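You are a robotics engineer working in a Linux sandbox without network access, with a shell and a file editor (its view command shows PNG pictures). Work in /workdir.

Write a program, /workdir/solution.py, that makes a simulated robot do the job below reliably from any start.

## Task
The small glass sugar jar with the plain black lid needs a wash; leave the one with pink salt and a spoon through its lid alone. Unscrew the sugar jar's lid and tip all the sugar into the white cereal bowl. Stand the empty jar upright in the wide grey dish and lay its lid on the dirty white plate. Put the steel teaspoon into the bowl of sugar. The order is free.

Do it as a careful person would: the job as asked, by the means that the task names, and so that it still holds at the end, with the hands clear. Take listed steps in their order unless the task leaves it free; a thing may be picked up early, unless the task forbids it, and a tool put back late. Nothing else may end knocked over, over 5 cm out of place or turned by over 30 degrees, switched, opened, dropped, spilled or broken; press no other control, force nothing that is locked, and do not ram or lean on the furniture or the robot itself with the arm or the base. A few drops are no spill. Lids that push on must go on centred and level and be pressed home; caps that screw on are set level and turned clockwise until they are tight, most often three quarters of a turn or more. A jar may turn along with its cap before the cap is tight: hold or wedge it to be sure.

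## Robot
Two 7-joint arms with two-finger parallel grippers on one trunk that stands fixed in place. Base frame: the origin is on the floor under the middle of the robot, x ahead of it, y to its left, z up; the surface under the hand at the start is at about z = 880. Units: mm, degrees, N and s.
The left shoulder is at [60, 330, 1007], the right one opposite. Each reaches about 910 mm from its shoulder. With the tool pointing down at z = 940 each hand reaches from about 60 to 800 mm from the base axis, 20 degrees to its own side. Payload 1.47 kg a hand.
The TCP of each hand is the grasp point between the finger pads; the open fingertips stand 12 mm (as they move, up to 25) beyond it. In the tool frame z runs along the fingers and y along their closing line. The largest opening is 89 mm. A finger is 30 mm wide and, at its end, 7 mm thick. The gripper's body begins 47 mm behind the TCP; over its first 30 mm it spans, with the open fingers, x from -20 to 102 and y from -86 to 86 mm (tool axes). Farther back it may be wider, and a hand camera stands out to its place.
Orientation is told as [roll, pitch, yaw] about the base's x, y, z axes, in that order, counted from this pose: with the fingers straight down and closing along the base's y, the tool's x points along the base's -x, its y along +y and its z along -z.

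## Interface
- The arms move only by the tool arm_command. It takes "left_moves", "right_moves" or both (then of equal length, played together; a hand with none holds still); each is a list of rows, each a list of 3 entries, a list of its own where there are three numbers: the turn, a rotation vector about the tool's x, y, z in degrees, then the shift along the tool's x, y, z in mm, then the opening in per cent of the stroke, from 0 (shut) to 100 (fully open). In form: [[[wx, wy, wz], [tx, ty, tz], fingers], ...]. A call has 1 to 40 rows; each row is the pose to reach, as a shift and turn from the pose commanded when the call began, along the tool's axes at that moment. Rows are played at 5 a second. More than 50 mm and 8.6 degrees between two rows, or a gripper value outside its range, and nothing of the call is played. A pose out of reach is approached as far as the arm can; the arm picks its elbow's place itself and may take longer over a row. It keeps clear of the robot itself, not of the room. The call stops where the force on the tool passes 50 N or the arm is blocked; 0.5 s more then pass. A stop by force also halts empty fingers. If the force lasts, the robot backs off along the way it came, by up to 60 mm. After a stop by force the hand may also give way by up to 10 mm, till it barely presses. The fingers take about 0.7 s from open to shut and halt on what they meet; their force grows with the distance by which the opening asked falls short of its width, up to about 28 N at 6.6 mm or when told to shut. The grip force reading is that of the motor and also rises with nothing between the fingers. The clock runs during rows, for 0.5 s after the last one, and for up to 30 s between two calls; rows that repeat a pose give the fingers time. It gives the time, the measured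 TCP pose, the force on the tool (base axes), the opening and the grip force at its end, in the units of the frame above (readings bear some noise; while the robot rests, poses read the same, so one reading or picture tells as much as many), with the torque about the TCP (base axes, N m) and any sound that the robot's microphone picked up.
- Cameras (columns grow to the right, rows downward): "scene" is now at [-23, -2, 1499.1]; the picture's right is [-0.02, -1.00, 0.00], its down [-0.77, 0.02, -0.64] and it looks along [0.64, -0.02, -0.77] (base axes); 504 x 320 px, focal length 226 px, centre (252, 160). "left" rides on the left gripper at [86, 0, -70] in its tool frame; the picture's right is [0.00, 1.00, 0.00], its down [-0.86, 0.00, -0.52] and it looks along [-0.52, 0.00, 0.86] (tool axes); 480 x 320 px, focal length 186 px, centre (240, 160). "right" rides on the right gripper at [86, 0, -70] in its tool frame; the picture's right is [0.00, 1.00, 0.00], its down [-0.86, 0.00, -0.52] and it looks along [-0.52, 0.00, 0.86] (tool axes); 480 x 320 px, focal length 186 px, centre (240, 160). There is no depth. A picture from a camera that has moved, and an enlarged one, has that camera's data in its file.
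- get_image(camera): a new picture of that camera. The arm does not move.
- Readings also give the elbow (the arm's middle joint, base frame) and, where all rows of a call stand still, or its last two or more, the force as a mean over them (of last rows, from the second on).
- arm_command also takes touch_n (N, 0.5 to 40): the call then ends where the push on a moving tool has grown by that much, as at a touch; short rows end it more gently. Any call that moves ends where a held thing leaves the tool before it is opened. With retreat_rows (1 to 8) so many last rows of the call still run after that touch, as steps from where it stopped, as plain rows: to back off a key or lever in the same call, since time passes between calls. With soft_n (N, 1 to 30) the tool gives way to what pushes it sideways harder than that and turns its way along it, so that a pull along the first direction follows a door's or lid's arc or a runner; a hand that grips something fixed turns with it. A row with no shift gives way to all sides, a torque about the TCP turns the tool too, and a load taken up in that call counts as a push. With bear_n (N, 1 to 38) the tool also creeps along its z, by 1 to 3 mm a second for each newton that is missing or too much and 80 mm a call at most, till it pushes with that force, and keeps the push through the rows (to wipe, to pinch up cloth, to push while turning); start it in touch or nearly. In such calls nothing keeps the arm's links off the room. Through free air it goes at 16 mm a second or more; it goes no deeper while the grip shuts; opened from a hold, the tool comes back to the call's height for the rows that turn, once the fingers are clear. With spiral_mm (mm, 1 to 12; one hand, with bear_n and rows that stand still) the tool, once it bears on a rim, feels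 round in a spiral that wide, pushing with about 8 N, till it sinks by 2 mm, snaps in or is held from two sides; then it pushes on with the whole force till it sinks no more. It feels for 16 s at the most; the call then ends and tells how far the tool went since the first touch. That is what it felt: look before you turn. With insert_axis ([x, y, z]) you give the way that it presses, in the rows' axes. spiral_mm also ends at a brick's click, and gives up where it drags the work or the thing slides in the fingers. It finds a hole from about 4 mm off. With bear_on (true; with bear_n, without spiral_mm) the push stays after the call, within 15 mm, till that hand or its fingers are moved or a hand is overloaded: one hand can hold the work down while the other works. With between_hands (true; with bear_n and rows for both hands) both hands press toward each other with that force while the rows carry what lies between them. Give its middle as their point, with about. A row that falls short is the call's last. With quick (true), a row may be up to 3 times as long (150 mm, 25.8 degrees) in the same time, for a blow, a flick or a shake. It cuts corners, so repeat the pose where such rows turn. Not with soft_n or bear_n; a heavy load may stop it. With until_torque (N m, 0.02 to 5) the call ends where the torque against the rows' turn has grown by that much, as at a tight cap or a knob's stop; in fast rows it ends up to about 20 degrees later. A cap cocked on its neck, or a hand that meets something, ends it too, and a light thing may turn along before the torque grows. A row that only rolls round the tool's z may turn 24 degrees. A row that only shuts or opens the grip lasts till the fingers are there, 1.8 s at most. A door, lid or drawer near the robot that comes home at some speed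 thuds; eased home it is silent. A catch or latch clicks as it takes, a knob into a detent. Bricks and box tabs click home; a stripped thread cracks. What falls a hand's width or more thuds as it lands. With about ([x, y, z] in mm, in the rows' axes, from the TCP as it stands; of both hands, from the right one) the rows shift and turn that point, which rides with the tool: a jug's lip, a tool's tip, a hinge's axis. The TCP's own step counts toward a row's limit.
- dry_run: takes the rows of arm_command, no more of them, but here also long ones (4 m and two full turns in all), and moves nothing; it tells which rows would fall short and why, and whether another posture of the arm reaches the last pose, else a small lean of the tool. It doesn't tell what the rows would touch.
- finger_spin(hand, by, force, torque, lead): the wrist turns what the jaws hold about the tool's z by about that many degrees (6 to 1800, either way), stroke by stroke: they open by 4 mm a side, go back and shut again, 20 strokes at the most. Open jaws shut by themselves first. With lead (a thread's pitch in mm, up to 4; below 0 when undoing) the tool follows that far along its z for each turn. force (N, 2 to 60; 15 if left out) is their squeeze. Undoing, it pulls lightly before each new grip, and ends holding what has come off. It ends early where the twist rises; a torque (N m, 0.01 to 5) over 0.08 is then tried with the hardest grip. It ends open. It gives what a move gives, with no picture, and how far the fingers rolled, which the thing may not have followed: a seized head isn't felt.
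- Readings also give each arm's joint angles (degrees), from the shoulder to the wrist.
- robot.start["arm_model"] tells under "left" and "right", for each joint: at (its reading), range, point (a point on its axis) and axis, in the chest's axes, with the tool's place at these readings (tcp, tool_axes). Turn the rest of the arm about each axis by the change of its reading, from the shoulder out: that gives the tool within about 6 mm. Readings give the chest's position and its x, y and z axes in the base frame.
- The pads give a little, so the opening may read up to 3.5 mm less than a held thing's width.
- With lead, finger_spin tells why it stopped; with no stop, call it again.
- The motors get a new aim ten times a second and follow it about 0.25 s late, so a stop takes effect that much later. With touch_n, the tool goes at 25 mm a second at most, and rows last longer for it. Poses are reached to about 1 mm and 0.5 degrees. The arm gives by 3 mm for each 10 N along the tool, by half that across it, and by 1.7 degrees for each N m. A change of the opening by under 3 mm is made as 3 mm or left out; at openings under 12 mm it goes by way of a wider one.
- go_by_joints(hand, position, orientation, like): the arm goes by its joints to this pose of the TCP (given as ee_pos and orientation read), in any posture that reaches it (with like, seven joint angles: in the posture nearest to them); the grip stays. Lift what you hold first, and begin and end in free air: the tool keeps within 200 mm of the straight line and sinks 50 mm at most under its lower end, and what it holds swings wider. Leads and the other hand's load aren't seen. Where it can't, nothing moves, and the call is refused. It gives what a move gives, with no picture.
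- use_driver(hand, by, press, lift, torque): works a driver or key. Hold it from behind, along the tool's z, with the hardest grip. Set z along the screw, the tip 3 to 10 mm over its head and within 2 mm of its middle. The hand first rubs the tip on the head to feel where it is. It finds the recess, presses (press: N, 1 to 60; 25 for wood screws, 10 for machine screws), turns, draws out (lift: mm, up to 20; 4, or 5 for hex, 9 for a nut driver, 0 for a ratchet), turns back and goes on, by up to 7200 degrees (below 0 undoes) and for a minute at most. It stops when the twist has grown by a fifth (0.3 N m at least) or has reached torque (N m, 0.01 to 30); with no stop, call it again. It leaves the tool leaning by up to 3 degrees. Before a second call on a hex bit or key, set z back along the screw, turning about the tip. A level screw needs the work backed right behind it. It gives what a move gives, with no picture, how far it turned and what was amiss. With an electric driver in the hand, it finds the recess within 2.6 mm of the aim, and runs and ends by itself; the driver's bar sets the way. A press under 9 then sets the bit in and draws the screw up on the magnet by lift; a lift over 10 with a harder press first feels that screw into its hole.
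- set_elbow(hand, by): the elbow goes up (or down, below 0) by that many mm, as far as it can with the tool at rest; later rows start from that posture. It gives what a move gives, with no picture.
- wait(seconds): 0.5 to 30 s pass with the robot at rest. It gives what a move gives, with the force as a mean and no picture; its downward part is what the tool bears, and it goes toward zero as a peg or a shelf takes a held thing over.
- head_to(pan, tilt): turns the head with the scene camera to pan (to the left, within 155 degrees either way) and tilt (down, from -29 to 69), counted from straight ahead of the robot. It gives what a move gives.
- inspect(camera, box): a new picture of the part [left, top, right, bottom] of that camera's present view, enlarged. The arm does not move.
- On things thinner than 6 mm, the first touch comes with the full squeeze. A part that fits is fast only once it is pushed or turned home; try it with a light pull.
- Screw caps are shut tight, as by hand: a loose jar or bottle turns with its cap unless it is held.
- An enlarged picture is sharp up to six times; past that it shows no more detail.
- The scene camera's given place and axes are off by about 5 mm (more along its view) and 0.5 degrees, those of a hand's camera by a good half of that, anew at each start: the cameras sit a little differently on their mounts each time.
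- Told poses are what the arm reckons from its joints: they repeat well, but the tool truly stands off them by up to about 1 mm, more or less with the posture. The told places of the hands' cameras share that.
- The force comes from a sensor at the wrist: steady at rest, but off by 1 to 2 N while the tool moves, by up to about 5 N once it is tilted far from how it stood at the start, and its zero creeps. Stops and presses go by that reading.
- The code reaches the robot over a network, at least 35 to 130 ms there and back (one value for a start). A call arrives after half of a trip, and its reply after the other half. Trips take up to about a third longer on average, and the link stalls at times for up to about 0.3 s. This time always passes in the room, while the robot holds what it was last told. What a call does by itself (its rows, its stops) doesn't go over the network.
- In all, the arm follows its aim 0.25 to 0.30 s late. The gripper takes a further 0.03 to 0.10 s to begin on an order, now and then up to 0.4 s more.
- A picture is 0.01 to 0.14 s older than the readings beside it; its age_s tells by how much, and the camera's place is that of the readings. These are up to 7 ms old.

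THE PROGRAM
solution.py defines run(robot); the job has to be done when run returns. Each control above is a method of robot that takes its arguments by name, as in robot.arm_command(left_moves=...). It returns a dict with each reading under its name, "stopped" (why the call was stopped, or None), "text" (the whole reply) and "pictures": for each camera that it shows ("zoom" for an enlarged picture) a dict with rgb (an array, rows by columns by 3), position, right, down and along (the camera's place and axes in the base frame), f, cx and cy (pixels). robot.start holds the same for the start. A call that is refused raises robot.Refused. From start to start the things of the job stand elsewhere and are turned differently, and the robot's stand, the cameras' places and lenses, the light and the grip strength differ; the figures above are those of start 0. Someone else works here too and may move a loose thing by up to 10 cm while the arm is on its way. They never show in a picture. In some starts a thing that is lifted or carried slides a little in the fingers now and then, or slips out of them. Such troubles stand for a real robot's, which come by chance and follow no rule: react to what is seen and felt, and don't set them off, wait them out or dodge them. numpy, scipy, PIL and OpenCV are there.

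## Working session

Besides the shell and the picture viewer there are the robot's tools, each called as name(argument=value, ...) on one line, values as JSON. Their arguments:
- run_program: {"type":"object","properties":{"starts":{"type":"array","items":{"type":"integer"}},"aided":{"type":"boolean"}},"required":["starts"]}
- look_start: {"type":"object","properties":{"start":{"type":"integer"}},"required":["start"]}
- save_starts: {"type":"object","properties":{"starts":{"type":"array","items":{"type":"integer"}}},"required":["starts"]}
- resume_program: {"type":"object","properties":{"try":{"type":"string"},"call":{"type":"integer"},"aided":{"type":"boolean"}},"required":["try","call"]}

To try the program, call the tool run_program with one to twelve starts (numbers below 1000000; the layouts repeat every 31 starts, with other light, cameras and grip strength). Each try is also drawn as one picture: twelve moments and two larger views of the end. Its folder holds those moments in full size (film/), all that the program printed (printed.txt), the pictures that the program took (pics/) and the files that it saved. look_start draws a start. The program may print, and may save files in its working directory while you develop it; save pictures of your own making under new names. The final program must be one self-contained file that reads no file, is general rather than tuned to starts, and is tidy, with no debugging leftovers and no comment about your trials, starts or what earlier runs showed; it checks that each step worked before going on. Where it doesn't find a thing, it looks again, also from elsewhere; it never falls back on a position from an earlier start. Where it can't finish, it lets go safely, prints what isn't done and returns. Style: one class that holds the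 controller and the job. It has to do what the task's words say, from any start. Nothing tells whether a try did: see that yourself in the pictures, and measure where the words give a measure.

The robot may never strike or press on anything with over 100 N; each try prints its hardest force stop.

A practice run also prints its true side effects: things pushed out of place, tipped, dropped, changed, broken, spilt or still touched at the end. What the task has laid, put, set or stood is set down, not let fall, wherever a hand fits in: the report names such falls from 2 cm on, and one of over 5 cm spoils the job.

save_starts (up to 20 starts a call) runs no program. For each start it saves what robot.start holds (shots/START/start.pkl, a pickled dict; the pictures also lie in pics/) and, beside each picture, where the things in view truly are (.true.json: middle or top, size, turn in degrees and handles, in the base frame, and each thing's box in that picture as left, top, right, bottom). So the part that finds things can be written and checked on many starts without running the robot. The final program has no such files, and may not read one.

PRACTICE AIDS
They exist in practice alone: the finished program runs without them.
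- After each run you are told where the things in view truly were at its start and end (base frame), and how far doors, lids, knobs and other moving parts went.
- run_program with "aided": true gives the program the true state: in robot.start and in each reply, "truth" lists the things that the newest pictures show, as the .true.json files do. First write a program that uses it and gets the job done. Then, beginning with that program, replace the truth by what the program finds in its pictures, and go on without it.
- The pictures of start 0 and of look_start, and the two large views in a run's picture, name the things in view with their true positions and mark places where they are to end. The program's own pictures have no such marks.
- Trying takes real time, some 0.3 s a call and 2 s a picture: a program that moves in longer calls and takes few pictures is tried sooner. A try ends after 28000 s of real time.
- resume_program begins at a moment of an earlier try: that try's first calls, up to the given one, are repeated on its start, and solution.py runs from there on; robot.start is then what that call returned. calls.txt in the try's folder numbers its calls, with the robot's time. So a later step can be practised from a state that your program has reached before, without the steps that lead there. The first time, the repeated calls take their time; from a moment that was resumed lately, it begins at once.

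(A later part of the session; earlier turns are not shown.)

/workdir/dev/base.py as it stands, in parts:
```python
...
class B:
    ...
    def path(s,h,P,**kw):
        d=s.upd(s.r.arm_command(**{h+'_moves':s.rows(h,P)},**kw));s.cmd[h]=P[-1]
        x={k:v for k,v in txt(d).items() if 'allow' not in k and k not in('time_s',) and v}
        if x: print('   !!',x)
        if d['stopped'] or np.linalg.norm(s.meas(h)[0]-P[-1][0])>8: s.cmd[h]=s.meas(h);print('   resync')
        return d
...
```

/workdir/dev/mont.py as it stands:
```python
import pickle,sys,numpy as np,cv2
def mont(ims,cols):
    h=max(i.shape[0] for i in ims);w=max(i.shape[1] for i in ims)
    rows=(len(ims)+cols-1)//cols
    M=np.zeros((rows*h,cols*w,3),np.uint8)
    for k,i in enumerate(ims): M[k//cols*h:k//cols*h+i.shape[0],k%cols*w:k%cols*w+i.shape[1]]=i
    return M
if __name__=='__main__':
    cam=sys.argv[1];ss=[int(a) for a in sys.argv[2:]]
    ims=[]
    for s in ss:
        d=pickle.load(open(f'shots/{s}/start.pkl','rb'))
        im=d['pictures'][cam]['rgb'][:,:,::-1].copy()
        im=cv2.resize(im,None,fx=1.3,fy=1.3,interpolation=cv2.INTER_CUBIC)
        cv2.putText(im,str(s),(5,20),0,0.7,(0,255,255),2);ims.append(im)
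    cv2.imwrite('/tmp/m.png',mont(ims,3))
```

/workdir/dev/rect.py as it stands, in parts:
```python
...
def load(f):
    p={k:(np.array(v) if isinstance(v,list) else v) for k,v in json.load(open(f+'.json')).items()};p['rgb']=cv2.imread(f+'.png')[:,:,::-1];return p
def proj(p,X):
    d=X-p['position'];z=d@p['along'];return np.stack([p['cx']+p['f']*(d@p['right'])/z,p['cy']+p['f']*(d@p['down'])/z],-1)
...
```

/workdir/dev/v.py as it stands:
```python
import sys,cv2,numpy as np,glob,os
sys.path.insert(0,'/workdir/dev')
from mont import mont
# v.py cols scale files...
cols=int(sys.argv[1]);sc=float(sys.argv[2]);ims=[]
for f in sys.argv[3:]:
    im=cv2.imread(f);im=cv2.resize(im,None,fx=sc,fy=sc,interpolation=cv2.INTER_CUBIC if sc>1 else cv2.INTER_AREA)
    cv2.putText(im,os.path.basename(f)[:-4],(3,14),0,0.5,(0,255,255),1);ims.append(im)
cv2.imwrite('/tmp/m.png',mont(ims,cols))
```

run_program(starts=[112,117,119,120,121,122,123], aided=true)

```text
start 112: the program ran to its end; ended at 15 s after 12 calls; force stops 0; side effects: none; picture: runs/011_start112/film.png
truly, at the start (base frame, mm): sugar jar middle [449.0, -82.0, 932.0], turned 164.0 degrees; cereal bowl middle [598.0, -105.0, 914.0], turned -175.0 degrees; pasta bowl middle [505.0, -658.0, 902.0], turned -151.0 degrees; sugar jar lid middle [449.0, -82.0, 981.0], turned 164.0 degrees; lunch plate middle [747.0, 172.0, 890.0], turned 174.0 degrees; teaspoon middle [783.0, -65.0, 887.0], turned -22.0 degrees
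truly, at the end (base frame, mm): sugar jar middle [449.0, -82.0, 932.0], turned 164.0 degrees; cereal bowl middle [598.0, -105.0, 914.0], turned -175.0 degrees; pasta bowl middle [505.0, -658.0, 902.0], turned -151.0 degrees; sugar jar lid middle [449.0, -82.0, 981.0], turned 164.0 degrees; lunch plate middle [747.0, 172.0, 890.0], turned 174.0 degrees; teaspoon middle [783.0, -65.0, 887.0], turned -22.0 degrees; lid middle [680.0, 338.0, 996.0], turned -60.0 degrees

start 117: the program ran to its end; ended at 15 s after 12 calls; force stops 0; side effects: none; picture: runs/011_start117/film.png
truly, at the start (base frame, mm): sugar jar middle [558.0, -133.0, 932.0], turned 55.0 degrees; cereal bowl middle [405.0, -78.0, 914.0], turned 87.0 degrees; pasta bowl middle [398.0, -549.0, 902.0], turned 72.0 degrees; sugar jar lid middle [558.0, -133.0, 981.0], turned 55.0 degrees; lunch plate middle [605.0, 250.0, 890.0], turned -90.0 degrees; teaspoon middle [580.0, -222.0, 887.0], turned 2.0 degrees; sponge middle [550.0, -355.0, 896.0]; lid middle [530.0, 388.0, 996.0], turned -60.0 degrees
truly, at the end (base frame, mm): sugar jar middle [558.0, -133.0, 932.0], turned 55.0 degrees; cereal bowl middle [405.0, -78.0, 914.0], turned 87.0 degrees; pasta bowl middle [398.0, -549.0, 902.0], turned 72.0 degrees; sugar jar lid middle [558.0, -133.0, 981.0], turned 55.0 degrees; lunch plate middle [605.0, 250.0, 890.0], turned -90.0 degrees; teaspoon middle [580.0, -222.0, 887.0], turned 2.0 degrees; steel pot clip middle [705.0, -638.0, 1259.0], turned -90.0 degrees; frother plunger middle [705.0, -664.0, 1232.0], turned -90.0 degrees; plastic spoon middle [741.0, -654.0, 1234.0], turned 10.0 degrees; cutlery caddy middle [717.0, -668.0, 1212.0], turned -90.0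 degrees; plastic beaker middle [645.0, -454.0, 977.0], turned -90.0 degrees; lid middle [530.0, 388.0, 996.0], turned -60.0 degrees
truly, parts that move: toaster lever slides from 0 (shut) to 76 (open) mm: -0 at the start, -0 to -0 on the way, -0 at the end; toaster browning dial turns from 0 (shut) to 250 (open) degrees: 100 at the start, 100 to 100 on the way, 100 at the end; kettle lid turns from 0 (shut) to 82 (open) degrees: -0 at the start, -0 to -0 on the way, -0 at the end

start 119: the program ran to its end; ended at 14 s after 12 calls; force stops 0; side effects: none; picture: runs/011_start119/film.png
truly, at the start (base frame, mm): sugar jar middle [303.0, -10.0, 932.0], turned 152.0 degrees; cereal bowl middle [511.0, 95.0, 914.0], turned -71.0 degrees; pasta bowl middle [435.0, -436.0, 902.0], turned 80.0 degrees; sugar jar lid middle [303.0, -10.0, 981.0], turned 152.0 degrees; lunch plate middle [512.0, 318.0, 890.0], turned -90.0 degrees; teaspoon middle [635.0, -53.0, 887.0], turned 1.0 degrees; lid middle [530.0, 488.0, 996.0], turned -60.0 degrees
truly, at the end (base frame, mm): sugar jar middle [303.0, -10.0, 932.0], turned 152.0 degrees; cereal bowl middle [511.0, 95.0, 914.0], turned -71.0 degrees; pasta bowl middle [435.0, -436.0, 902.0], turned 80.0 degrees; sugar jar lid middle [303.0, -10.0, 981.0], turned 152.0 degrees; lunch plate middle [512.0, 318.0, 890.0], turned -90.0 degrees; teaspoon middle [635.0, -53.0, 887.0], turned 1.0 degrees; steel pot clip middle [705.0, -537.0, 1259.0], turned -90.0 degrees; frother plunger middle [705.0, -564.0, 1232.0], turned -90.0 degrees; plastic spoon middle [741.0, -554.0, 1234.0], turned 10.0 degrees; cutlery caddy middle [717.0, -568.0, 1212.0], turned -90.0 degrees; plastic beaker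 middle [645.0, -354.0, 977.0], turned -90.0 degrees
truly, parts that move: toaster lever slides from 0 (shut) to 76 (open) mm: -0 at the start, -0 to -0 on the way, -0 at the end

start 120: the program ran to its end; ended at 18 s after 14 calls; force stops 0; side effects: none; picture: runs/011_start120/film.png
truly, at the start (base frame, mm): sugar jar middle [506.0, 329.0, 932.0], turned -44.0 degrees; cereal bowl middle [242.0, 537.0, 914.0], turned 136.0 degrees; pasta bowl middle [832.0, 37.0, 902.0], turned 97.0 degrees; sugar jar lid middle [506.0, 329.0, 981.0], turned -44.0 degrees; lunch plate middle [357.0, 781.0, 890.0], turned -45.0 degrees; teaspoon middle [667.0, 507.0, 887.0], turned -33.0 degrees
truly, at the end (base frame, mm): sugar jar middle [506.0, 329.0, 932.0], turned -44.0 degrees; cereal bowl middle [242.0, 537.0, 914.0], turned 136.0 degrees; pasta bowl middle [832.0, 37.0, 902.0], turned 97.0 degrees; sugar jar lid middle [506.0, 329.0, 981.0], turned -44.0 degrees; lunch plate middle [357.0, 781.0, 890.0], turned -45.0 degrees; teaspoon middle [667.0, 507.0, 887.0], turned -33.0 degrees

start 121: the program ran to its end; ended at 14 s after 12 calls; force stops 0; side effects: none; picture: runs/011_start121/film.png
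truly, at the start (base frame, mm): sugar jar middle [456.0, -65.0, 932.0], turned -118.0 degrees; cereal bowl middle [744.0, 6.0, 914.0], turned -85.0 degrees; pasta bowl middle [479.0, -403.0, 902.0], turned -88.0 degrees; sugar jar lid middle [456.0, -65.0, 981.0], turned -118.0 degrees; lunch plate middle [752.0, 221.0, 890.0], turned 170.0 degrees; teaspoon middle [705.0, -216.0, 887.0], turned 4.0 degrees
truly, at the end (base frame, mm): sugar jar middle [456.0, -65.0, 932.0], turned -118.0 degrees; cereal bowl middle [744.0, 6.0, 914.0], turned -85.0 degrees; pasta bowl middle [479.0, -403.0, 902.0], turned -88.0 degrees; sugar jar lid middle [456.0, -65.0, 981.0], turned -118.0 degrees; lunch plate middle [752.0, 221.0, 890.0], turned 170.0 degrees; teaspoon middle [705.0, -216.0, 887.0], turned 4.0 degrees

start 122: the program ran to its end; ended at 17 s after 13 calls; force stops 0; side effects: none; picture: runs/011_start122/film.png
truly, at the start (base frame, mm): sugar jar middle [449.0, -300.0, 932.0], turned 104.0 degrees; cereal bowl middle [467.0, 63.0, 914.0], turned -10.0 degrees; pasta bowl middle [491.0, -533.0, 902.0], turned 105.0 degrees; sugar jar lid middle [449.0, -300.0, 981.0], turned 104.0 degrees; lunch plate middle [685.0, 197.0, 890.0], turned -174.0 degrees; teaspoon middle [661.0, -111.0, 887.0], turned 153.0 degrees
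truly, at the end (base frame, mm): sugar jar middle [449.0, -300.0, 932.0], turned 104.0 degrees; cereal bowl middle [467.0, 63.0, 914.0], turned -10.0 degrees; pasta bowl middle [491.0, -533.0, 902.0], turned 105.0 degrees; sugar jar lid middle [449.0, -300.0, 981.0], turned 104.0 degrees; lunch plate middle [685.0, 197.0, 890.0], turned -174.0 degrees; teaspoon middle [661.0, -111.0, 887.0], turned 153.0 degrees; steel pot clip middle [805.0, -587.0, 1259.0], turned -90.0 degrees; frother plunger middle [805.0, -614.0, 1232.0], turned -90.0 degrees
mismatch right -51.85 54.45

start 123: the program ran to its end; ended at 14 s after 12 calls; force stops 0; side effects: none; picture: runs/011_start123/film.png
truly, at the start (base frame, mm): sugar jar middle [322.0, -111.0, 932.0], turned 157.0 degrees; cereal bowl middle [315.0, 64.0, 914.0], turned 173.0 degrees; pasta bowl middle [324.0, -385.0, 902.0], turned -93.0 degrees; sugar jar lid middle [322.0, -111.0, 981.0], turned 157.0 degrees; lunch plate middle [568.0, 179.0, 890.0], turned 1.0 degrees; teaspoon middle [614.0, -227.0, 887.0], turned 25.0 degrees; lid middle [530.0, 338.0, 996.0], turned -60.0 degrees; kettle lid middle [841.0, 114.0, 1095.0], turned to -0.0 degrees (shut 0.0, open 82.0); juice box middle [530.0, 338.0, 939.0], turned -60.0 degrees; kettle switch middle [743.0, 62.0, 918.0], turned to 0.0 degrees (shut 0.0, open 14.0)
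truly, at the end (base frame, mm): sugar jar middle [322.0, -111.0, 932.0], turned 157.0 degrees; cereal bowl middle [315.0, 64.0, 914.0], turned 173.0 degrees; pasta bowl middle [324.0, -385.0, 902.0], turned -93.0 degrees; sugar jar lid middle [322.0, -111.0, 981.0], turned 157.0 degrees; lunch plate middle [568.0, 179.0, 890.0], turned 1.0 degrees; teaspoon middle [614.0, -227.0, 887.0], turned 25.0 degrees; lid middle [530.0, 338.0, 996.0], turned -60.0 degrees; juice box middle [530.0, 338.0, 939.0], turned -60.0 degrees
truly, parts that move: kettle lid turns from 0 (shut) to 82 (open) degrees: -0 at the start, -0 to -0 on the way, -0 at the end; kettle switch turns from 0 (shut) to 14 (open) degrees: 0 at the start, 0 to 0 on the way, 0 at the end; toaster lever slides from 0 (shut) to 76 (open) mm: -0 at the start, -0 to -0 on the way, -0 at the end; toaster browning dial turns from 0 (shut) to 250 (open) degrees: 100 at the start, 100 to 100 on the way, 100 at the end
```

```bash
cd /workdir
cat > dev/data.py <<'E'
import pickle,glob,json,re,numpy as np,cv2,sys
sys.path.insert(0,'/workdir/dev')
from mont import mont
NAMES={'jar':'sugar jar','bowl':'cereal bowl','dish':'pasta bowl','plate':'lunch plate','spoon':'teaspoon'}
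def truth(s):
    T={}
    for c in ['scene','left','right']:
        for t in json.load(open(f'/workdir/shots/{s%31}/pics/000_{c}.true.json'))['things']: T[t['name']]=t
    return {k:T[v] for k,v in NAMES.items()}
def surveys():
    out={}
    for f in sorted(glob.glob('/workdir/runs/01[01]_start*/survey.pkl')):
        out[int(re.search(r'start(\d+)',f)[1])]=pickle.load(open(f,'rb'))
    return dict(sorted(out.items()))
E
cat > dev/t2.py <<'E'
from data import *
from rect import proj
S=surveys();ims=[]
for s in (93,97,106,120):
    for i in (4,6,7):
        p=S[s]['pics'][i]
        x=np.arange(1050,150,-4.);y=np.arange(800,-800,-4.)
        X=np.stack(np.broadcast_arrays(x[:,None],y[None],880.),-1)
        uv=proj(p,X).astype(np.float32)-.5
        im=cv2.remap(p['rgb'],uv[...,0],uv[...,1],cv2.INTER_LINEAR)
        L=np.log(cv2.GaussianBlur(im.astype(np.float32),(0,0),1)+8)
        w=(L[...,0]+L[...,1])/2-L[...,2]
        ims.append(np.vstack([im[...,::-1],cv2.applyColorMap(np.clip((w+.1)*640,0,255).astype(np.uint8),cv2.COLORMAP_JET)]))
cv2.imwrite('/tmp/m.png',mont(ims,4)[:, :])
E
python3 dev/t2.py
```

```text
(no output)
```

View /tmp/m.png

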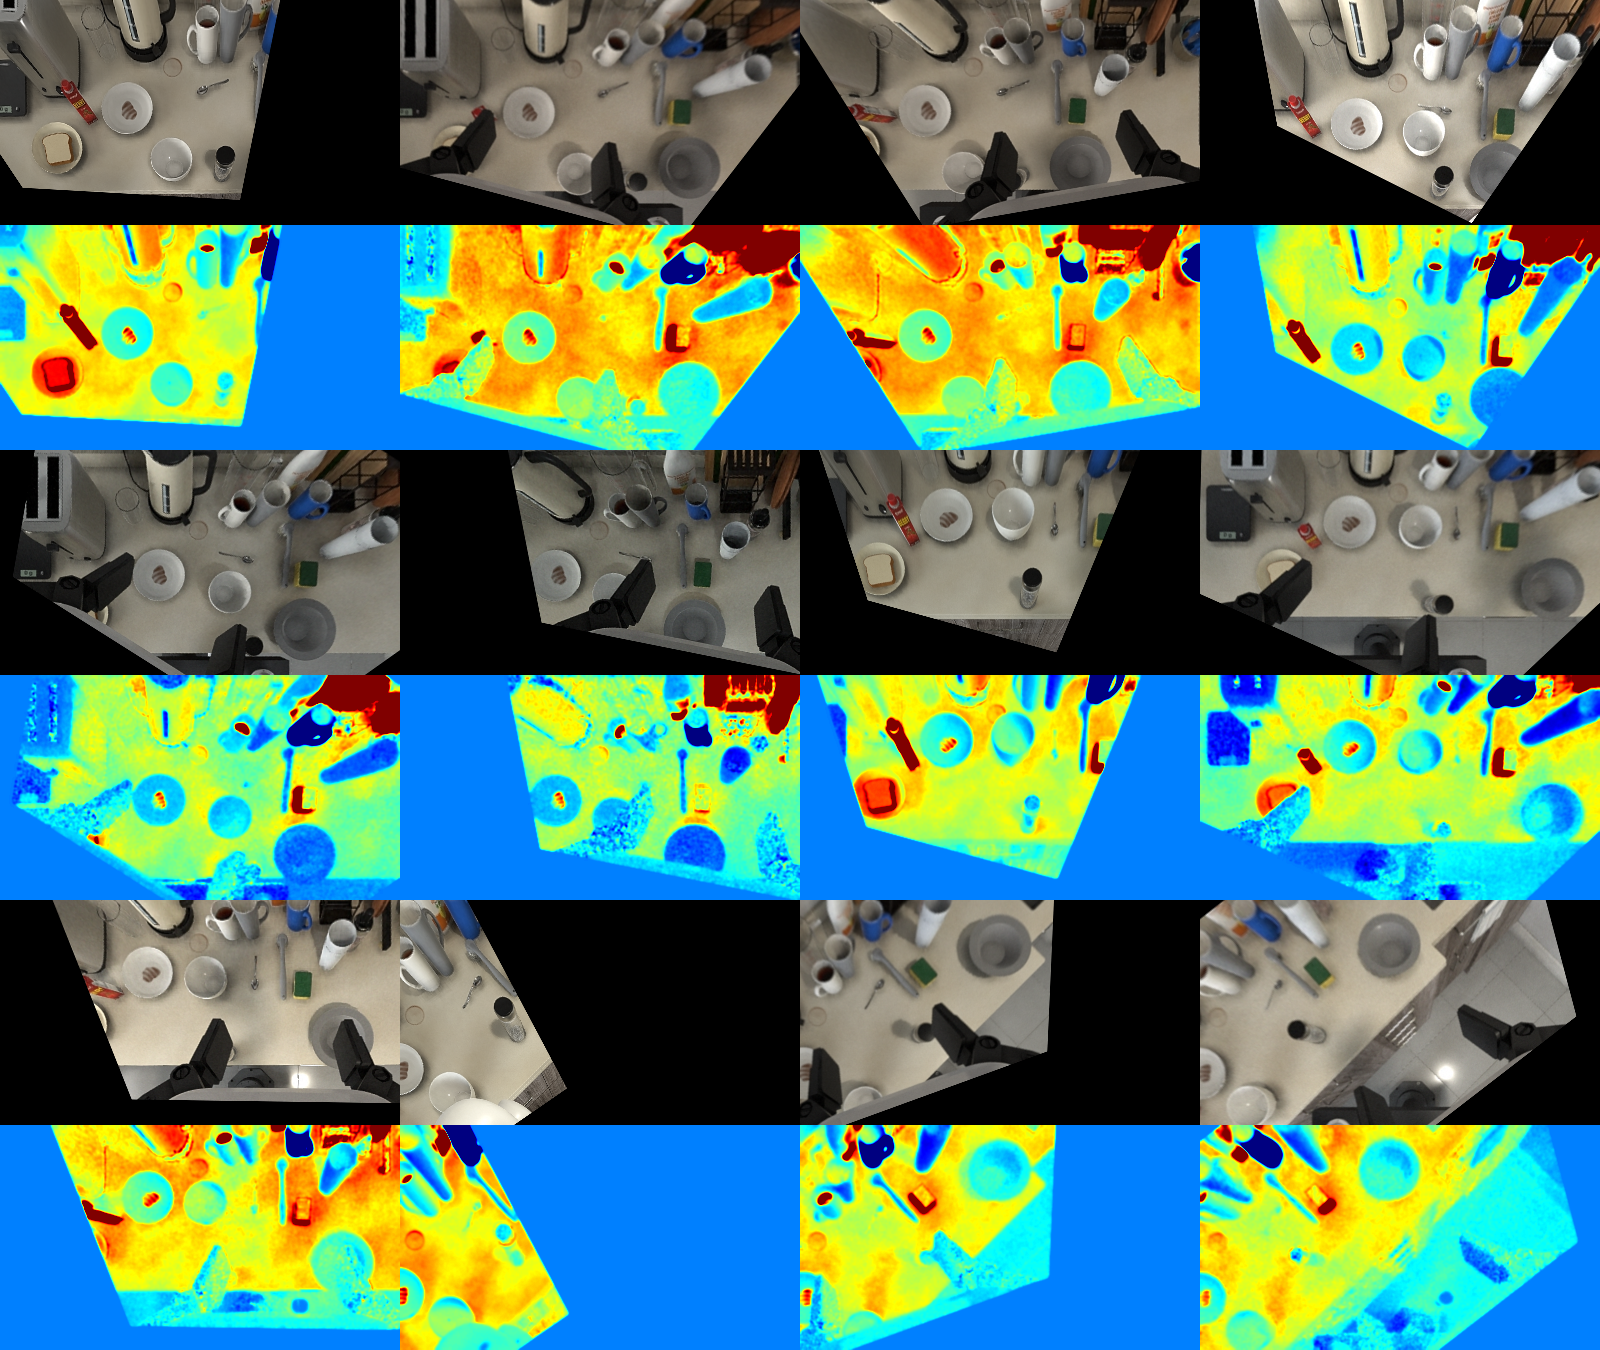

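```bash
cd /workdir; cat > dev/t3.py <<'E'
from data import *
from kin import *
np.set_printoptions(precision=0,suppress=True,linewidth=200)
S=surveys()
for s,h in((97,'left'),(102,'right'),(122,'right'),(104,'right'),(117,'right')):
    P=S[s]['pics'];print(s,h,*[np.array(P[i]['q'][h]) for i in(0,3,7)],np.array(P[0]['q']['left' if h=='right' else 'right']))
    print(open(glob.glob(f'runs/01?_start{s}/calls.txt')[0]).read().split('\n')[:6])
E
python3 dev/t3.py; python3 dev/v.py 2 1.0 runs/010_start102/film/0[1-6]*.png
```

```text
97 left [  28.   13.   21.   46.   -5.  122. -135.] [-16. -37. -15. 107. -21.  60.  15.] [ 32. -35.  -0. 108.  -0.  57.   0.] [  71.  -28.  -26.   80.  -14.  124. -141.]
['1 2.3 s go_by_joints', '2 4.7 s go_by_joints', '3 7.0 s go_by_joints', '4 9.2 s go_by_joints', '5 10.5 s head_to', '6 10.6 s get_image']
102 right [  60.  -19.  -14.   71.   -6.  128. -136.] [ 11. -44. -26. 105. -43.  70.  29.] [  9. -35.   0. 108.  -0.  57.   0.] [  40.   -9.   -5.   80.   -1.  109. -145.]
['1 2.4 s go_by_joints', '2 4.6 s go_by_joints', '3 6.7 s go_by_joints', '4 9.4 s go_by_joints', '5 10.5 s head_to', '6 10.6 s get_image']
122 right [  58.  -22.  -12.   73.   -6.  128. -137.] [-106.  -43.   25.  105.   41.   69.  -27.] [  1. -35.   0. 108.  -0.  57.   0.] [  32.   23.   11.   41.   -5.  117. -140.]
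['1 2.2 s go_by_joints', '2 4.3 s go_by_joints', '3 6.5 s go_by_joints', '4 9.4 s go_by_joints', '5 10.6 s head_to', '6 10.6 s get_image']
104 right [  71.  -19.  -29.   82.  -10.  114. -141.] [-55. -35.   0. 108.   0.  57.  -0.] [ -3. -35.   0. 108.  -0.  57.   0.] [  47.  -18.   -4.   82.   -1.  116. -138.]
['1 2.1 s go_by_joints', '2 4.3 s go_by_joints', '3 6.5 s go_by_joints', '4 8.7 s go_by_joints', '5 10.0 s head_to', '6 10.2 s get_image']
117 right [  72.  -40.  -25.  101.  -18.  116. -135.] [-55. -35.   0. 108.   0.  57.  -0.] [ -4. -35.  -0. 108.  -0.  57.   0.] [  35.    1.    5.   68.   -0.  110. -140.]
['1 2.3 s go_by_joints', '2 4.4 s go_by_joints', '3 6.5 s go_by_joints', '4 8.6 s go_by_joints', '5 9.7 s head_to', '6 9.8 s get_image']
```

```bash
cd /workdir; ls dev runs | head -100; cat dev/base.py dev/kin.py
```

```text
dev:
base.py
cmp.py
data.py
e1.py
e2.py
e3.py
e4.py
e5.py
e6.py
kin.py
mont.py
rect.py
summ.py
t1.py
t2.py
t3.py
v.py

runs:
003_start0
004_start0
005_start7
006_start7
007_start19
007_start27
008_start19
009_start19
009_start27
010_start101
010_start102
010_start104
010_start105
010_start106
010_start108
010_start93
010_start94
010_start95
010_start96
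010_start97
010_start98
011_start112
011_start117
011_start119
011_start120
011_start121
011_start122
011_start123
import numpy as np, cv2, time
from scipy.spatial.transform import Rotation as Rot
R0=np.diag([-1.,1,-1])
def rpy2R(o): return Rot.from_euler('xyz',o,degrees=True).as_matrix()@R0
def R2rpy(R): return Rot.from_matrix(R@R0).as_euler('xyz',degrees=True)
def rv(v): return Rot.from_rotvec(np.radians(v)).as_matrix()
def tool(yaw,pitch,roll=0):
    "yaw: heading of the fingers, pitch: below the horizontal"
    return rv([0,0,yaw])@rv([0,pitch-90,0])@R0@rv([0,0,roll])
class B:
    def __init__(s,robot):
        s.r=robot;s.s=dict(robot.start);s.grip={h:100. if s.s[h+'_width']>85 else 0. for h in('left','right')}
        s.T={}
        s.upd(robot.start);s.cmd={h:s.meas(h) for h in('left','right')}
    def upd(s,d):
        for k,v in d.items():
            if k!='pictures': s.s[k]=v
        tr=d.get('truth')
        if tr:
            for t in (tr['things'] if isinstance(tr,dict) else tr): s.T[t['name']]=t
        return d
    def pose(s,h): return s.cmd[h]
    def meas(s,h): return np.array(s.s[h+'_ee_pos']),rpy2R(s.s[h+'_orientation'])
    def show(s,h,tag=''):
        d=s.s
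        print(tag,h[0],d['time_s'],d[h+'_ee_pos'],'e',np.round(s.meas(h)[0]-s.cmd[h][0],1),np.round(Rot.from_matrix(s.meas(h)[1]@s.cmd[h][1].T).as_rotvec(degrees=True),1),'F',d[h+'_ft_force'],'T',d[h+'_ft_torque'],'w',d[h+'_width'],d[h+'_grip_force'],*(['q',[round(v) for v in d[h+'_joint angles']]] if tag in('GJ','q') else []))
    def rows(s,h,poses,g=None):
        p0,Rc=s.pose(h)
        g=s.grip[h] if g is None else g
        return [[list(map(float,Rot.from_matrix(Rc.T@R).as_rotvec(degrees=True))),list(map(float,Rc.T@(p-p0))),float(g)] for p,R in poses]
    def line(s,h,p,R=None,step=35,ang=7):
        p0,Rc=s.pose(h);p=np.array(p,float)
        R=Rc if R is None else R
        w=Rot.from_matrix(R@Rc.T).as_rotvec(degrees=True)
        n=int(max(1,np.ceil(np.linalg.norm(p-p0)/step),np.ceil(np.linalg.norm(w)/ang)))
        return [(p0+(p-p0)*k/n,rv(w*k/n)@Rc) for k in range(1,n+1)]
    def move(s,h,p,R=None,g=None,step=35,ang=7,**kw):
        if g is not None: s.grip[h]=g
        P=s.line(h,p,R,step,ang)
        while P:
            d=s.path(h,P[:40],**kw);P=P[40:]
            if d['stopped']: break
        return d
    def path(s,h,P,**kw):
        d=s.upd(s.r.arm_command(**{h+'_moves':s.rows(h,P)},**kw));s.cmd[h]=P[-1]
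        x={k:v for k,v in txt(d).items() if 'allow' not in k and k not in('time_s',) and v}
        if x: print('   !!',x)
        if d['stopped'] or np.linalg.norm(s.meas(h)[0]-P[-1][0])>8: s.cmd[h]=s.meas(h);print('   resync')
        return d
    def fingers(s,h,g,n=1):
        s.grip[h]=g
        return s.upd(s.r.arm_command(**{h+'_moves':[[[0,0,0],[0,0,0],g]]*n}))
    def zoom(s,cam,P,half):
        pic=s.upd(s.r.get_image(camera=cam))['pictures'][cam]
        d=np.array(P)-pic['position'];z=d@pic['along']
        u=pic['cx']+pic['f']*(d@pic['right'])/z;v=pic['cy']+pic['f']*(d@pic['down'])/z;r=half*pic['f']/z
        H,W=pic['rgb'].shape[:2]
        box=[int(max(0,u-r)),int(max(0,v-r)),int(min(W,u+r)),int(min(H,v+r))]
        d=s.upd(s.r.inspect(camera=cam,box=box));z=d['pictures']['zoom']
        return z
def up(yaw,pitch,roll=0): return tool(yaw,pitch,180+roll)
def gj(b,K,h,p,R,like=None):
    k=K[h]
    if like is None:
        rng=np.random.default_rng(0);n=200
        q=rng.uniform(k.rng[:,0],k.rng[:,1],(n,7))*.5;q[:,3]=rng.uniform(.8,2.4,n)
        q,e=k.ik(q,np.array(p)[None],R[None],60)
        _,_,P,_=k.fk(q);c=np.abs(q[:,[0,2,4,6]]).sum(1)+np.abs(q[:,2])+100*(e>1)
        like=np.degrees(q[np.argmin(c)])
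    try:
        d=b.upd(b.r.go_by_joints(hand=h,position=list(map(float,p)),orientation=list(map(float,R2rpy(R))),like=list(map(float,like))));b.show(h,'GJ');b.cmd[h]=(np.array(p,float),R)
    except b.r.Refused as e: print('refused',e)
def txt(d): return {k:v for k,v in d.items() if not k.startswith(('left_','right_','chest','head','truth','pictures','text'))}
def th(b,*ns):
    for n in ns: t=b.T[n];print('   ',n,t['centre'],'yaw',t.get('yaw'),'tilt',t.get('tilt'),t.get('foot_top_z'))
import numpy as np
from scipy.spatial.transform import Rotation as Rot
class Kin:
    def __init__(s,start,h):
        m=start['arm_model'][h];A=np.array(start['chest axes']).T;c=np.array(start['chest position'])
        s.q0=np.radians(m['at']);s.rng=np.radians(m['range'])
        s.P=np.array(m['point'])@A.T+c;s.W=np.array(m['axis'])@A.T;s.W/=np.linalg.norm(s.W,axis=1)[:,None]
        s.tcp=A@m['tcp']+c;s.R=A@np.array(m['tool_axes']).T
        s.K=np.array([np.cross(np.eye(3),w) for w in s.W]);s.K2=s.K@s.K
    def fk(s,q):
        q=np.atleast_2d(q)-s.q0;n=len(q)
        R=np.tile(np.eye(3),(n,1,1));t=np.zeros((n,3));P=np.zeros((n,7,3));W=np.zeros((n,7,3))
        for j in range(7):
            P[:,j]=R@s.P[j]+t;W[:,j]=R@s.W[j]
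            R=R@(np.eye(3)+np.sin(q[:,j,None,None])*s.K[j]+(1-np.cos(q[:,j,None,None]))*s.K2[j])
            t=P[:,j]-R@s.P[j]
        return R@s.tcp+t,R@s.R,P,W
    def step(s,q,p,R,wt=np.ones(7),lam=15.):
        pc,Rc,P,W=s.fk(q)
        e=np.c_[p-pc,250*Rot.from_matrix(R@Rc.transpose(0,2,1)).as_rotvec()]
        J=np.concatenate([np.cross(W,pc[:,None]-P),250*W],2).transpose(0,2,1)
        Jw=J*wt[...,None,:]
        G=Jw.transpose(0,2,1)@np.linalg.inv(Jw@J.transpose(0,2,1)+lam**2*np.eye(6))
        return (G@e[...,None])[...,0],e,G,J
    def ik(s,q,p,R,it=40):
        q=np.atleast_2d(q).copy();wt=np.ones_like(q)
        for i in range(it):
            dq,e,G,J=s.step(q,p,R,wt)
            dq/=np.maximum(1,np.abs(dq).max(1)/0.3)[:,None]
            q=np.clip(q+dq,s.rng[:,0]+.05,s.rng[:,1]-.05)
            wt=np.where(np.minimum(q-s.rng[:,0],s.rng[:,1]-q)<.1,.02,1.)
        return q,np.linalg.norm(e,axis=1)
```

```bash
cd /workdir; cat dev/e4.py; echo ------; cat dev/e5.py; echo ------; cat dev/data.py dev/rect.py dev/v.py
```

```text
def run(robot):
    b=B(robot);K={h:Kin(robot.start,h) for h in('left','right')}
    C=lambda n:np.array(b.T[n]['centre'][:2]+[880.])
    J=C('sugar jar');Bw=C('cereal bowl');D=C('pasta bowl');Pl=C('lunch plate')
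    gj(b,K,'left',[350,400,1200],up(20,90))
    R=up(41,10);G=J+[0,0,56]-3*R[:,2]
    gj(b,K,'right',G-100*R[:,2]+[0,0,100],R,[41,0,0,120,0,-40,0])
    b.move('right',G-80*R[:,2],R)
    b.upd(robot.get_image(camera='right'))
    b.move('right',G,R,step=20)
    b.fingers('right',0);b.show('right','q')
    b.upd(robot.get_image(camera='right'))
    gj(b,K,'left',J+[0,0,230],up(41-60,90))
    b.upd(robot.get_image(camera='left'))
    b.move('left',J+[0,0,111],up(41-60,90),step=20)
    for s in range(3):
        b.fingers('left',0);b.show('left','shut')
        for a in ((-58,-56,-54,-52,-50,-47,-44,-40,0,60) if s==0 else (-30,0,10,20,30,40,50,60)):
            d=b.move('left',J+[0,0,111+(a+60)/120*(1+s)],up(41+a,90),ang=15);b.show('left',a)
        b.zoom('scene',J+[0,0,120],150);th(b,'sugar jar','sugar jar lid')
        d=b.move('left',J+[0,0,116+s],up(41+60,90));b.show('left','pull')
        if abs(b.s['left_ft_force'][2])<3: break
        d=b.move('left',J+[0,0,112],up(41+60,90))
        b.fingers('left',100)
        b.move('left',J+[0,0,111],up(41-60,90),ang=20)
    b.move('left',J+[0,0,190]);b.show('left','lifted')
    b.upd(robot.get_image(camera='left'));b.upd(robot.get_image(camera='right'))
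    b.move('left',Pl+[-15,0,120],up(0,90));b.show('left','q')
    b.move('left',Pl+[-15,0,45]);b.show('left')
    b.move('left',Pl+[-15,0,15],touch_n=4);b.show('left','q')
    b.fingers('left',100)
    b.move('left',Pl+[-15,0,120]);b.zoom('left',Pl,120);th(b,'sugar jar lid')
    b.move('left',[520,520,1130],up(-60,70))
    # regrip
    b.fingers('right',100)
    R=up(41,15);G=J+[0,0,72]-2*R[:,2]
    b.move('right',G,R);b.fingers('right',0);b.show('right')
    b.move('right',G+[0,0,90],R);b.show('right','lift');b.upd(robot.get_image(camera='right'))
    hd=58;R=up(hd,15);psi=np.radians(hd+70);u=np.array([np.cos(psi),np.sin(psi),0]);ax=np.cross([0,0,1],u)
    def at(t,z,back):
        Q=rv(ax*t);lip=Bw+[0,0,z]-back*u
        return lip-Q@(33*u+[0,0,33]+2*R[:,2]),Q@R
    b.move('right',*at(0,190,25));b.show('right','q')
    b.move('right',*at(50,135,25));b.show('right','q')
    for t,z in((70,115),(85,105),(95,100),(105,100),(115,100),(125,100),(135,100)):
        b.move('right',*at(t,z,25),ang=3);b.show('right','q')
        b.zoom('left',Bw+[0,0,70],130)
    b.upd(robot.get_image(camera='right'))
    b.move('right',*at(90,120,25));b.move('right',*at(0,190,25))
    b.zoom('left',Bw+[0,0,40],100)
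    R=up(25,15)
    b.move('right',D+[0,0,9+72+70]-2*R[:,2],R);b.show('right','q');b.upd(robot.get_image(camera='right'))
    b.move('right',D+[0,0,9+72+12]-2*R[:,2],R);b.show('right')
    b.move('right',D+[0,0,9+72-8]-2*R[:,2],R,touch_n=4);b.show('right','q')
    b.fingers('right',100);p=b.pose('right')[0]
    b.move('right',p-60*R[:,2]+[0,0,50]);b.show('right','q');b.upd(robot.get_image(camera='right'));th(b,'sugar jar')
------
import json
def run(robot):
    b=B(robot);K={h:Kin(robot.start,h) for h in('left','right')}
    pan=robot.start['head pan, tilt'][0];log={}
    def swing(h,az):
        sg=1 if h=='left' else -1
        q=np.radians([-sg*az,-35,0,108,0,57,0]);q0=np.radians(b.s[h+'_joint angles']);n=int(np.ceil(np.abs(q-q0).max()/1.3))
        for i in range(1,n+1):
            qi=q0+(q-q0)*i/n;p,R,_,_=K[h].fk(qi)
            try: b.upd(robot.go_by_joints(hand=h,position=list(map(float,p[0])),orientation=list(map(float,R2rpy(R[0]))),like=list(map(float,np.degrees(qi)))))
            except robot.Refused as e: print('refused',h,az,e)
            e=np.abs(np.degrees(qi)-b.s[h+'_joint angles']).max()
            if e>10: print('mismatch',h,az,e)
    def shot(cam,box=None):
        d=robot.inspect(camera=cam,box=box) if box else robot.get_image(camera=cam)
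        pic=dict(list(d['pictures'].values())[0]);pic['cam']=cam;pic['q']={h:b.s[h+'_joint angles'] for h in K};pics.append(pic)
    pics=[]
    for c,p in robot.start['pictures'].items(): pics.append(dict(p,cam=c,q={h:b.s[h+'_joint angles'] for h in K}))
    swing('left',45+max(0,pan)*.5);swing('right',-45+min(0,pan)*.5)
    b.upd(robot.head_to(pan=pan,tilt=48))
    shot('scene');shot('scene',[40,60,292,220]);shot('scene',[212,60,464,220])
    C=580*np.array([np.cos(np.radians(pan)),np.sin(np.radians(pan))])
    for h,sg in(('left',1),('right',-1)):
        az=np.degrees(np.arctan2(C[1]-330*sg,C[0]-60))+sg*20
        swing(h,az);shot(h)
    import pickle
    pickle.dump(dict(pics=pics,start={k:v for k,v in robot.start.items() if k!='pictures'}),open('survey.pkl','wb'))
------
import pickle,glob,json,re,numpy as np,cv2,sys
sys.path.insert(0,'/workdir/dev')
from mont import mont
NAMES={'jar':'sugar jar','bowl':'cereal bowl','dish':'pasta bowl','plate':'lunch plate','spoon':'teaspoon'}
def truth(s):
    T={}
    for c in ['scene','left','right']:
        for t in json.load(open(f'/workdir/shots/{s%31}/pics/000_{c}.true.json'))['things']: T[t['name']]=t
    return {k:T[v] for k,v in NAMES.items()}
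def surveys():
    out={}
    for f in sorted(glob.glob('/workdir/runs/01[01]_start*/survey.pkl')):
        out[int(re.search(r'start(\d+)',f)[1])]=pickle.load(open(f,'rb'))
    return dict(sorted(out.items()))
import json,cv2,numpy as np,sys
sys.path.insert(0,'dev')
from base import *
def load(f):
    p={k:(np.array(v) if isinstance(v,list) else v) for k,v in json.load(open(f+'.json')).items()};p['rgb']=cv2.imread(f+'.png')[:,:,::-1];return p
def proj(p,X):
    d=X-p['position'];z=d@p['along'];return np.stack([p['cx']+p['f']*(d@p['right'])/z,p['cy']+p['f']*(d@p['down'])/z],-1)
if __name__=='__main__':
    out=[]
    for f,p,o,ax,ext,s in [('042',[450.9,-149.8,1099.9],[-.1,.3,0],0,(130,30,150),3),('035',[450,-149.6,1099.8],[-.1,.3,.1],0,(170,30,330),1.5),('050',[449.6,-150.4,1100.3],[-.1,0,80.6],1,(100,30,150),3),('056',[449.6,-150.4,1100.3],[-.1,0,80.6],1,(100,30,150),3)]:
        pic=load(f'runs/004_start0/pics/{f}_zoom');R=rpy2R(o)
        a=np.arange(-ext[0],ext[0],1/s);z=np.arange(ext[1],-ext[2],-1/s)
        X=np.array(p)+a[None,:,None]*R[:,ax]+z[:,None,None]*R[:,2]
        uv=proj(pic,X).astype(np.float32)-.5
        im=cv2.remap(pic['rgb'][:,:,::-1],uv[...,0],uv[...,1],cv2.INTER_CUBIC);im=(255*(im/255.)**.6).astype(np.uint8)
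        st=20 if s==3 else 40
        for v in range(-160,170,st):
            x=int((v+ext[0])*s);cv2.line(im,(x,0),(x,2000),(0,200,255),1);cv2.putText(im,str(v),(x+1,10),0,.35,(0,0,255),1)
        for v in range(0,-340,-st):
            y=int((ext[1]-v)*s);cv2.line(im,(0,y),(2000,y),(0,200,255),1);cv2.putText(im,str(v),(0,y-2),0,.35,(0,0,255),1)
        out.append(im[:540])
    a=np.hstack(out[:2]);b=np.hstack(out[2:]);b=np.pad(b,((0,0),(0,a.shape[1]-b.shape[1]),(0,0)))
    cv2.imwrite('/tmp/m.png',np.vstack([a,b]))
import sys,cv2,numpy as np,glob,os
sys.path.insert(0,'/workdir/dev')
from mont import mont
# v.py cols scale files...
cols=int(sys.argv[1]);sc=float(sys.argv[2]);ims=[]
for f in sys.argv[3:]:
    im=cv2.imread(f);im=cv2.resize(im,None,fx=sc,fy=sc,interpolation=cv2.INTER_CUBIC if sc>1 else cv2.INTER_AREA)
    cv2.putText(im,os.path.basename(f)[:-4],(3,14),0,0.5,(0,255,255),1);ims.append(im)
cv2.imwrite('/tmp/m.png',mont(ims,cols))
```

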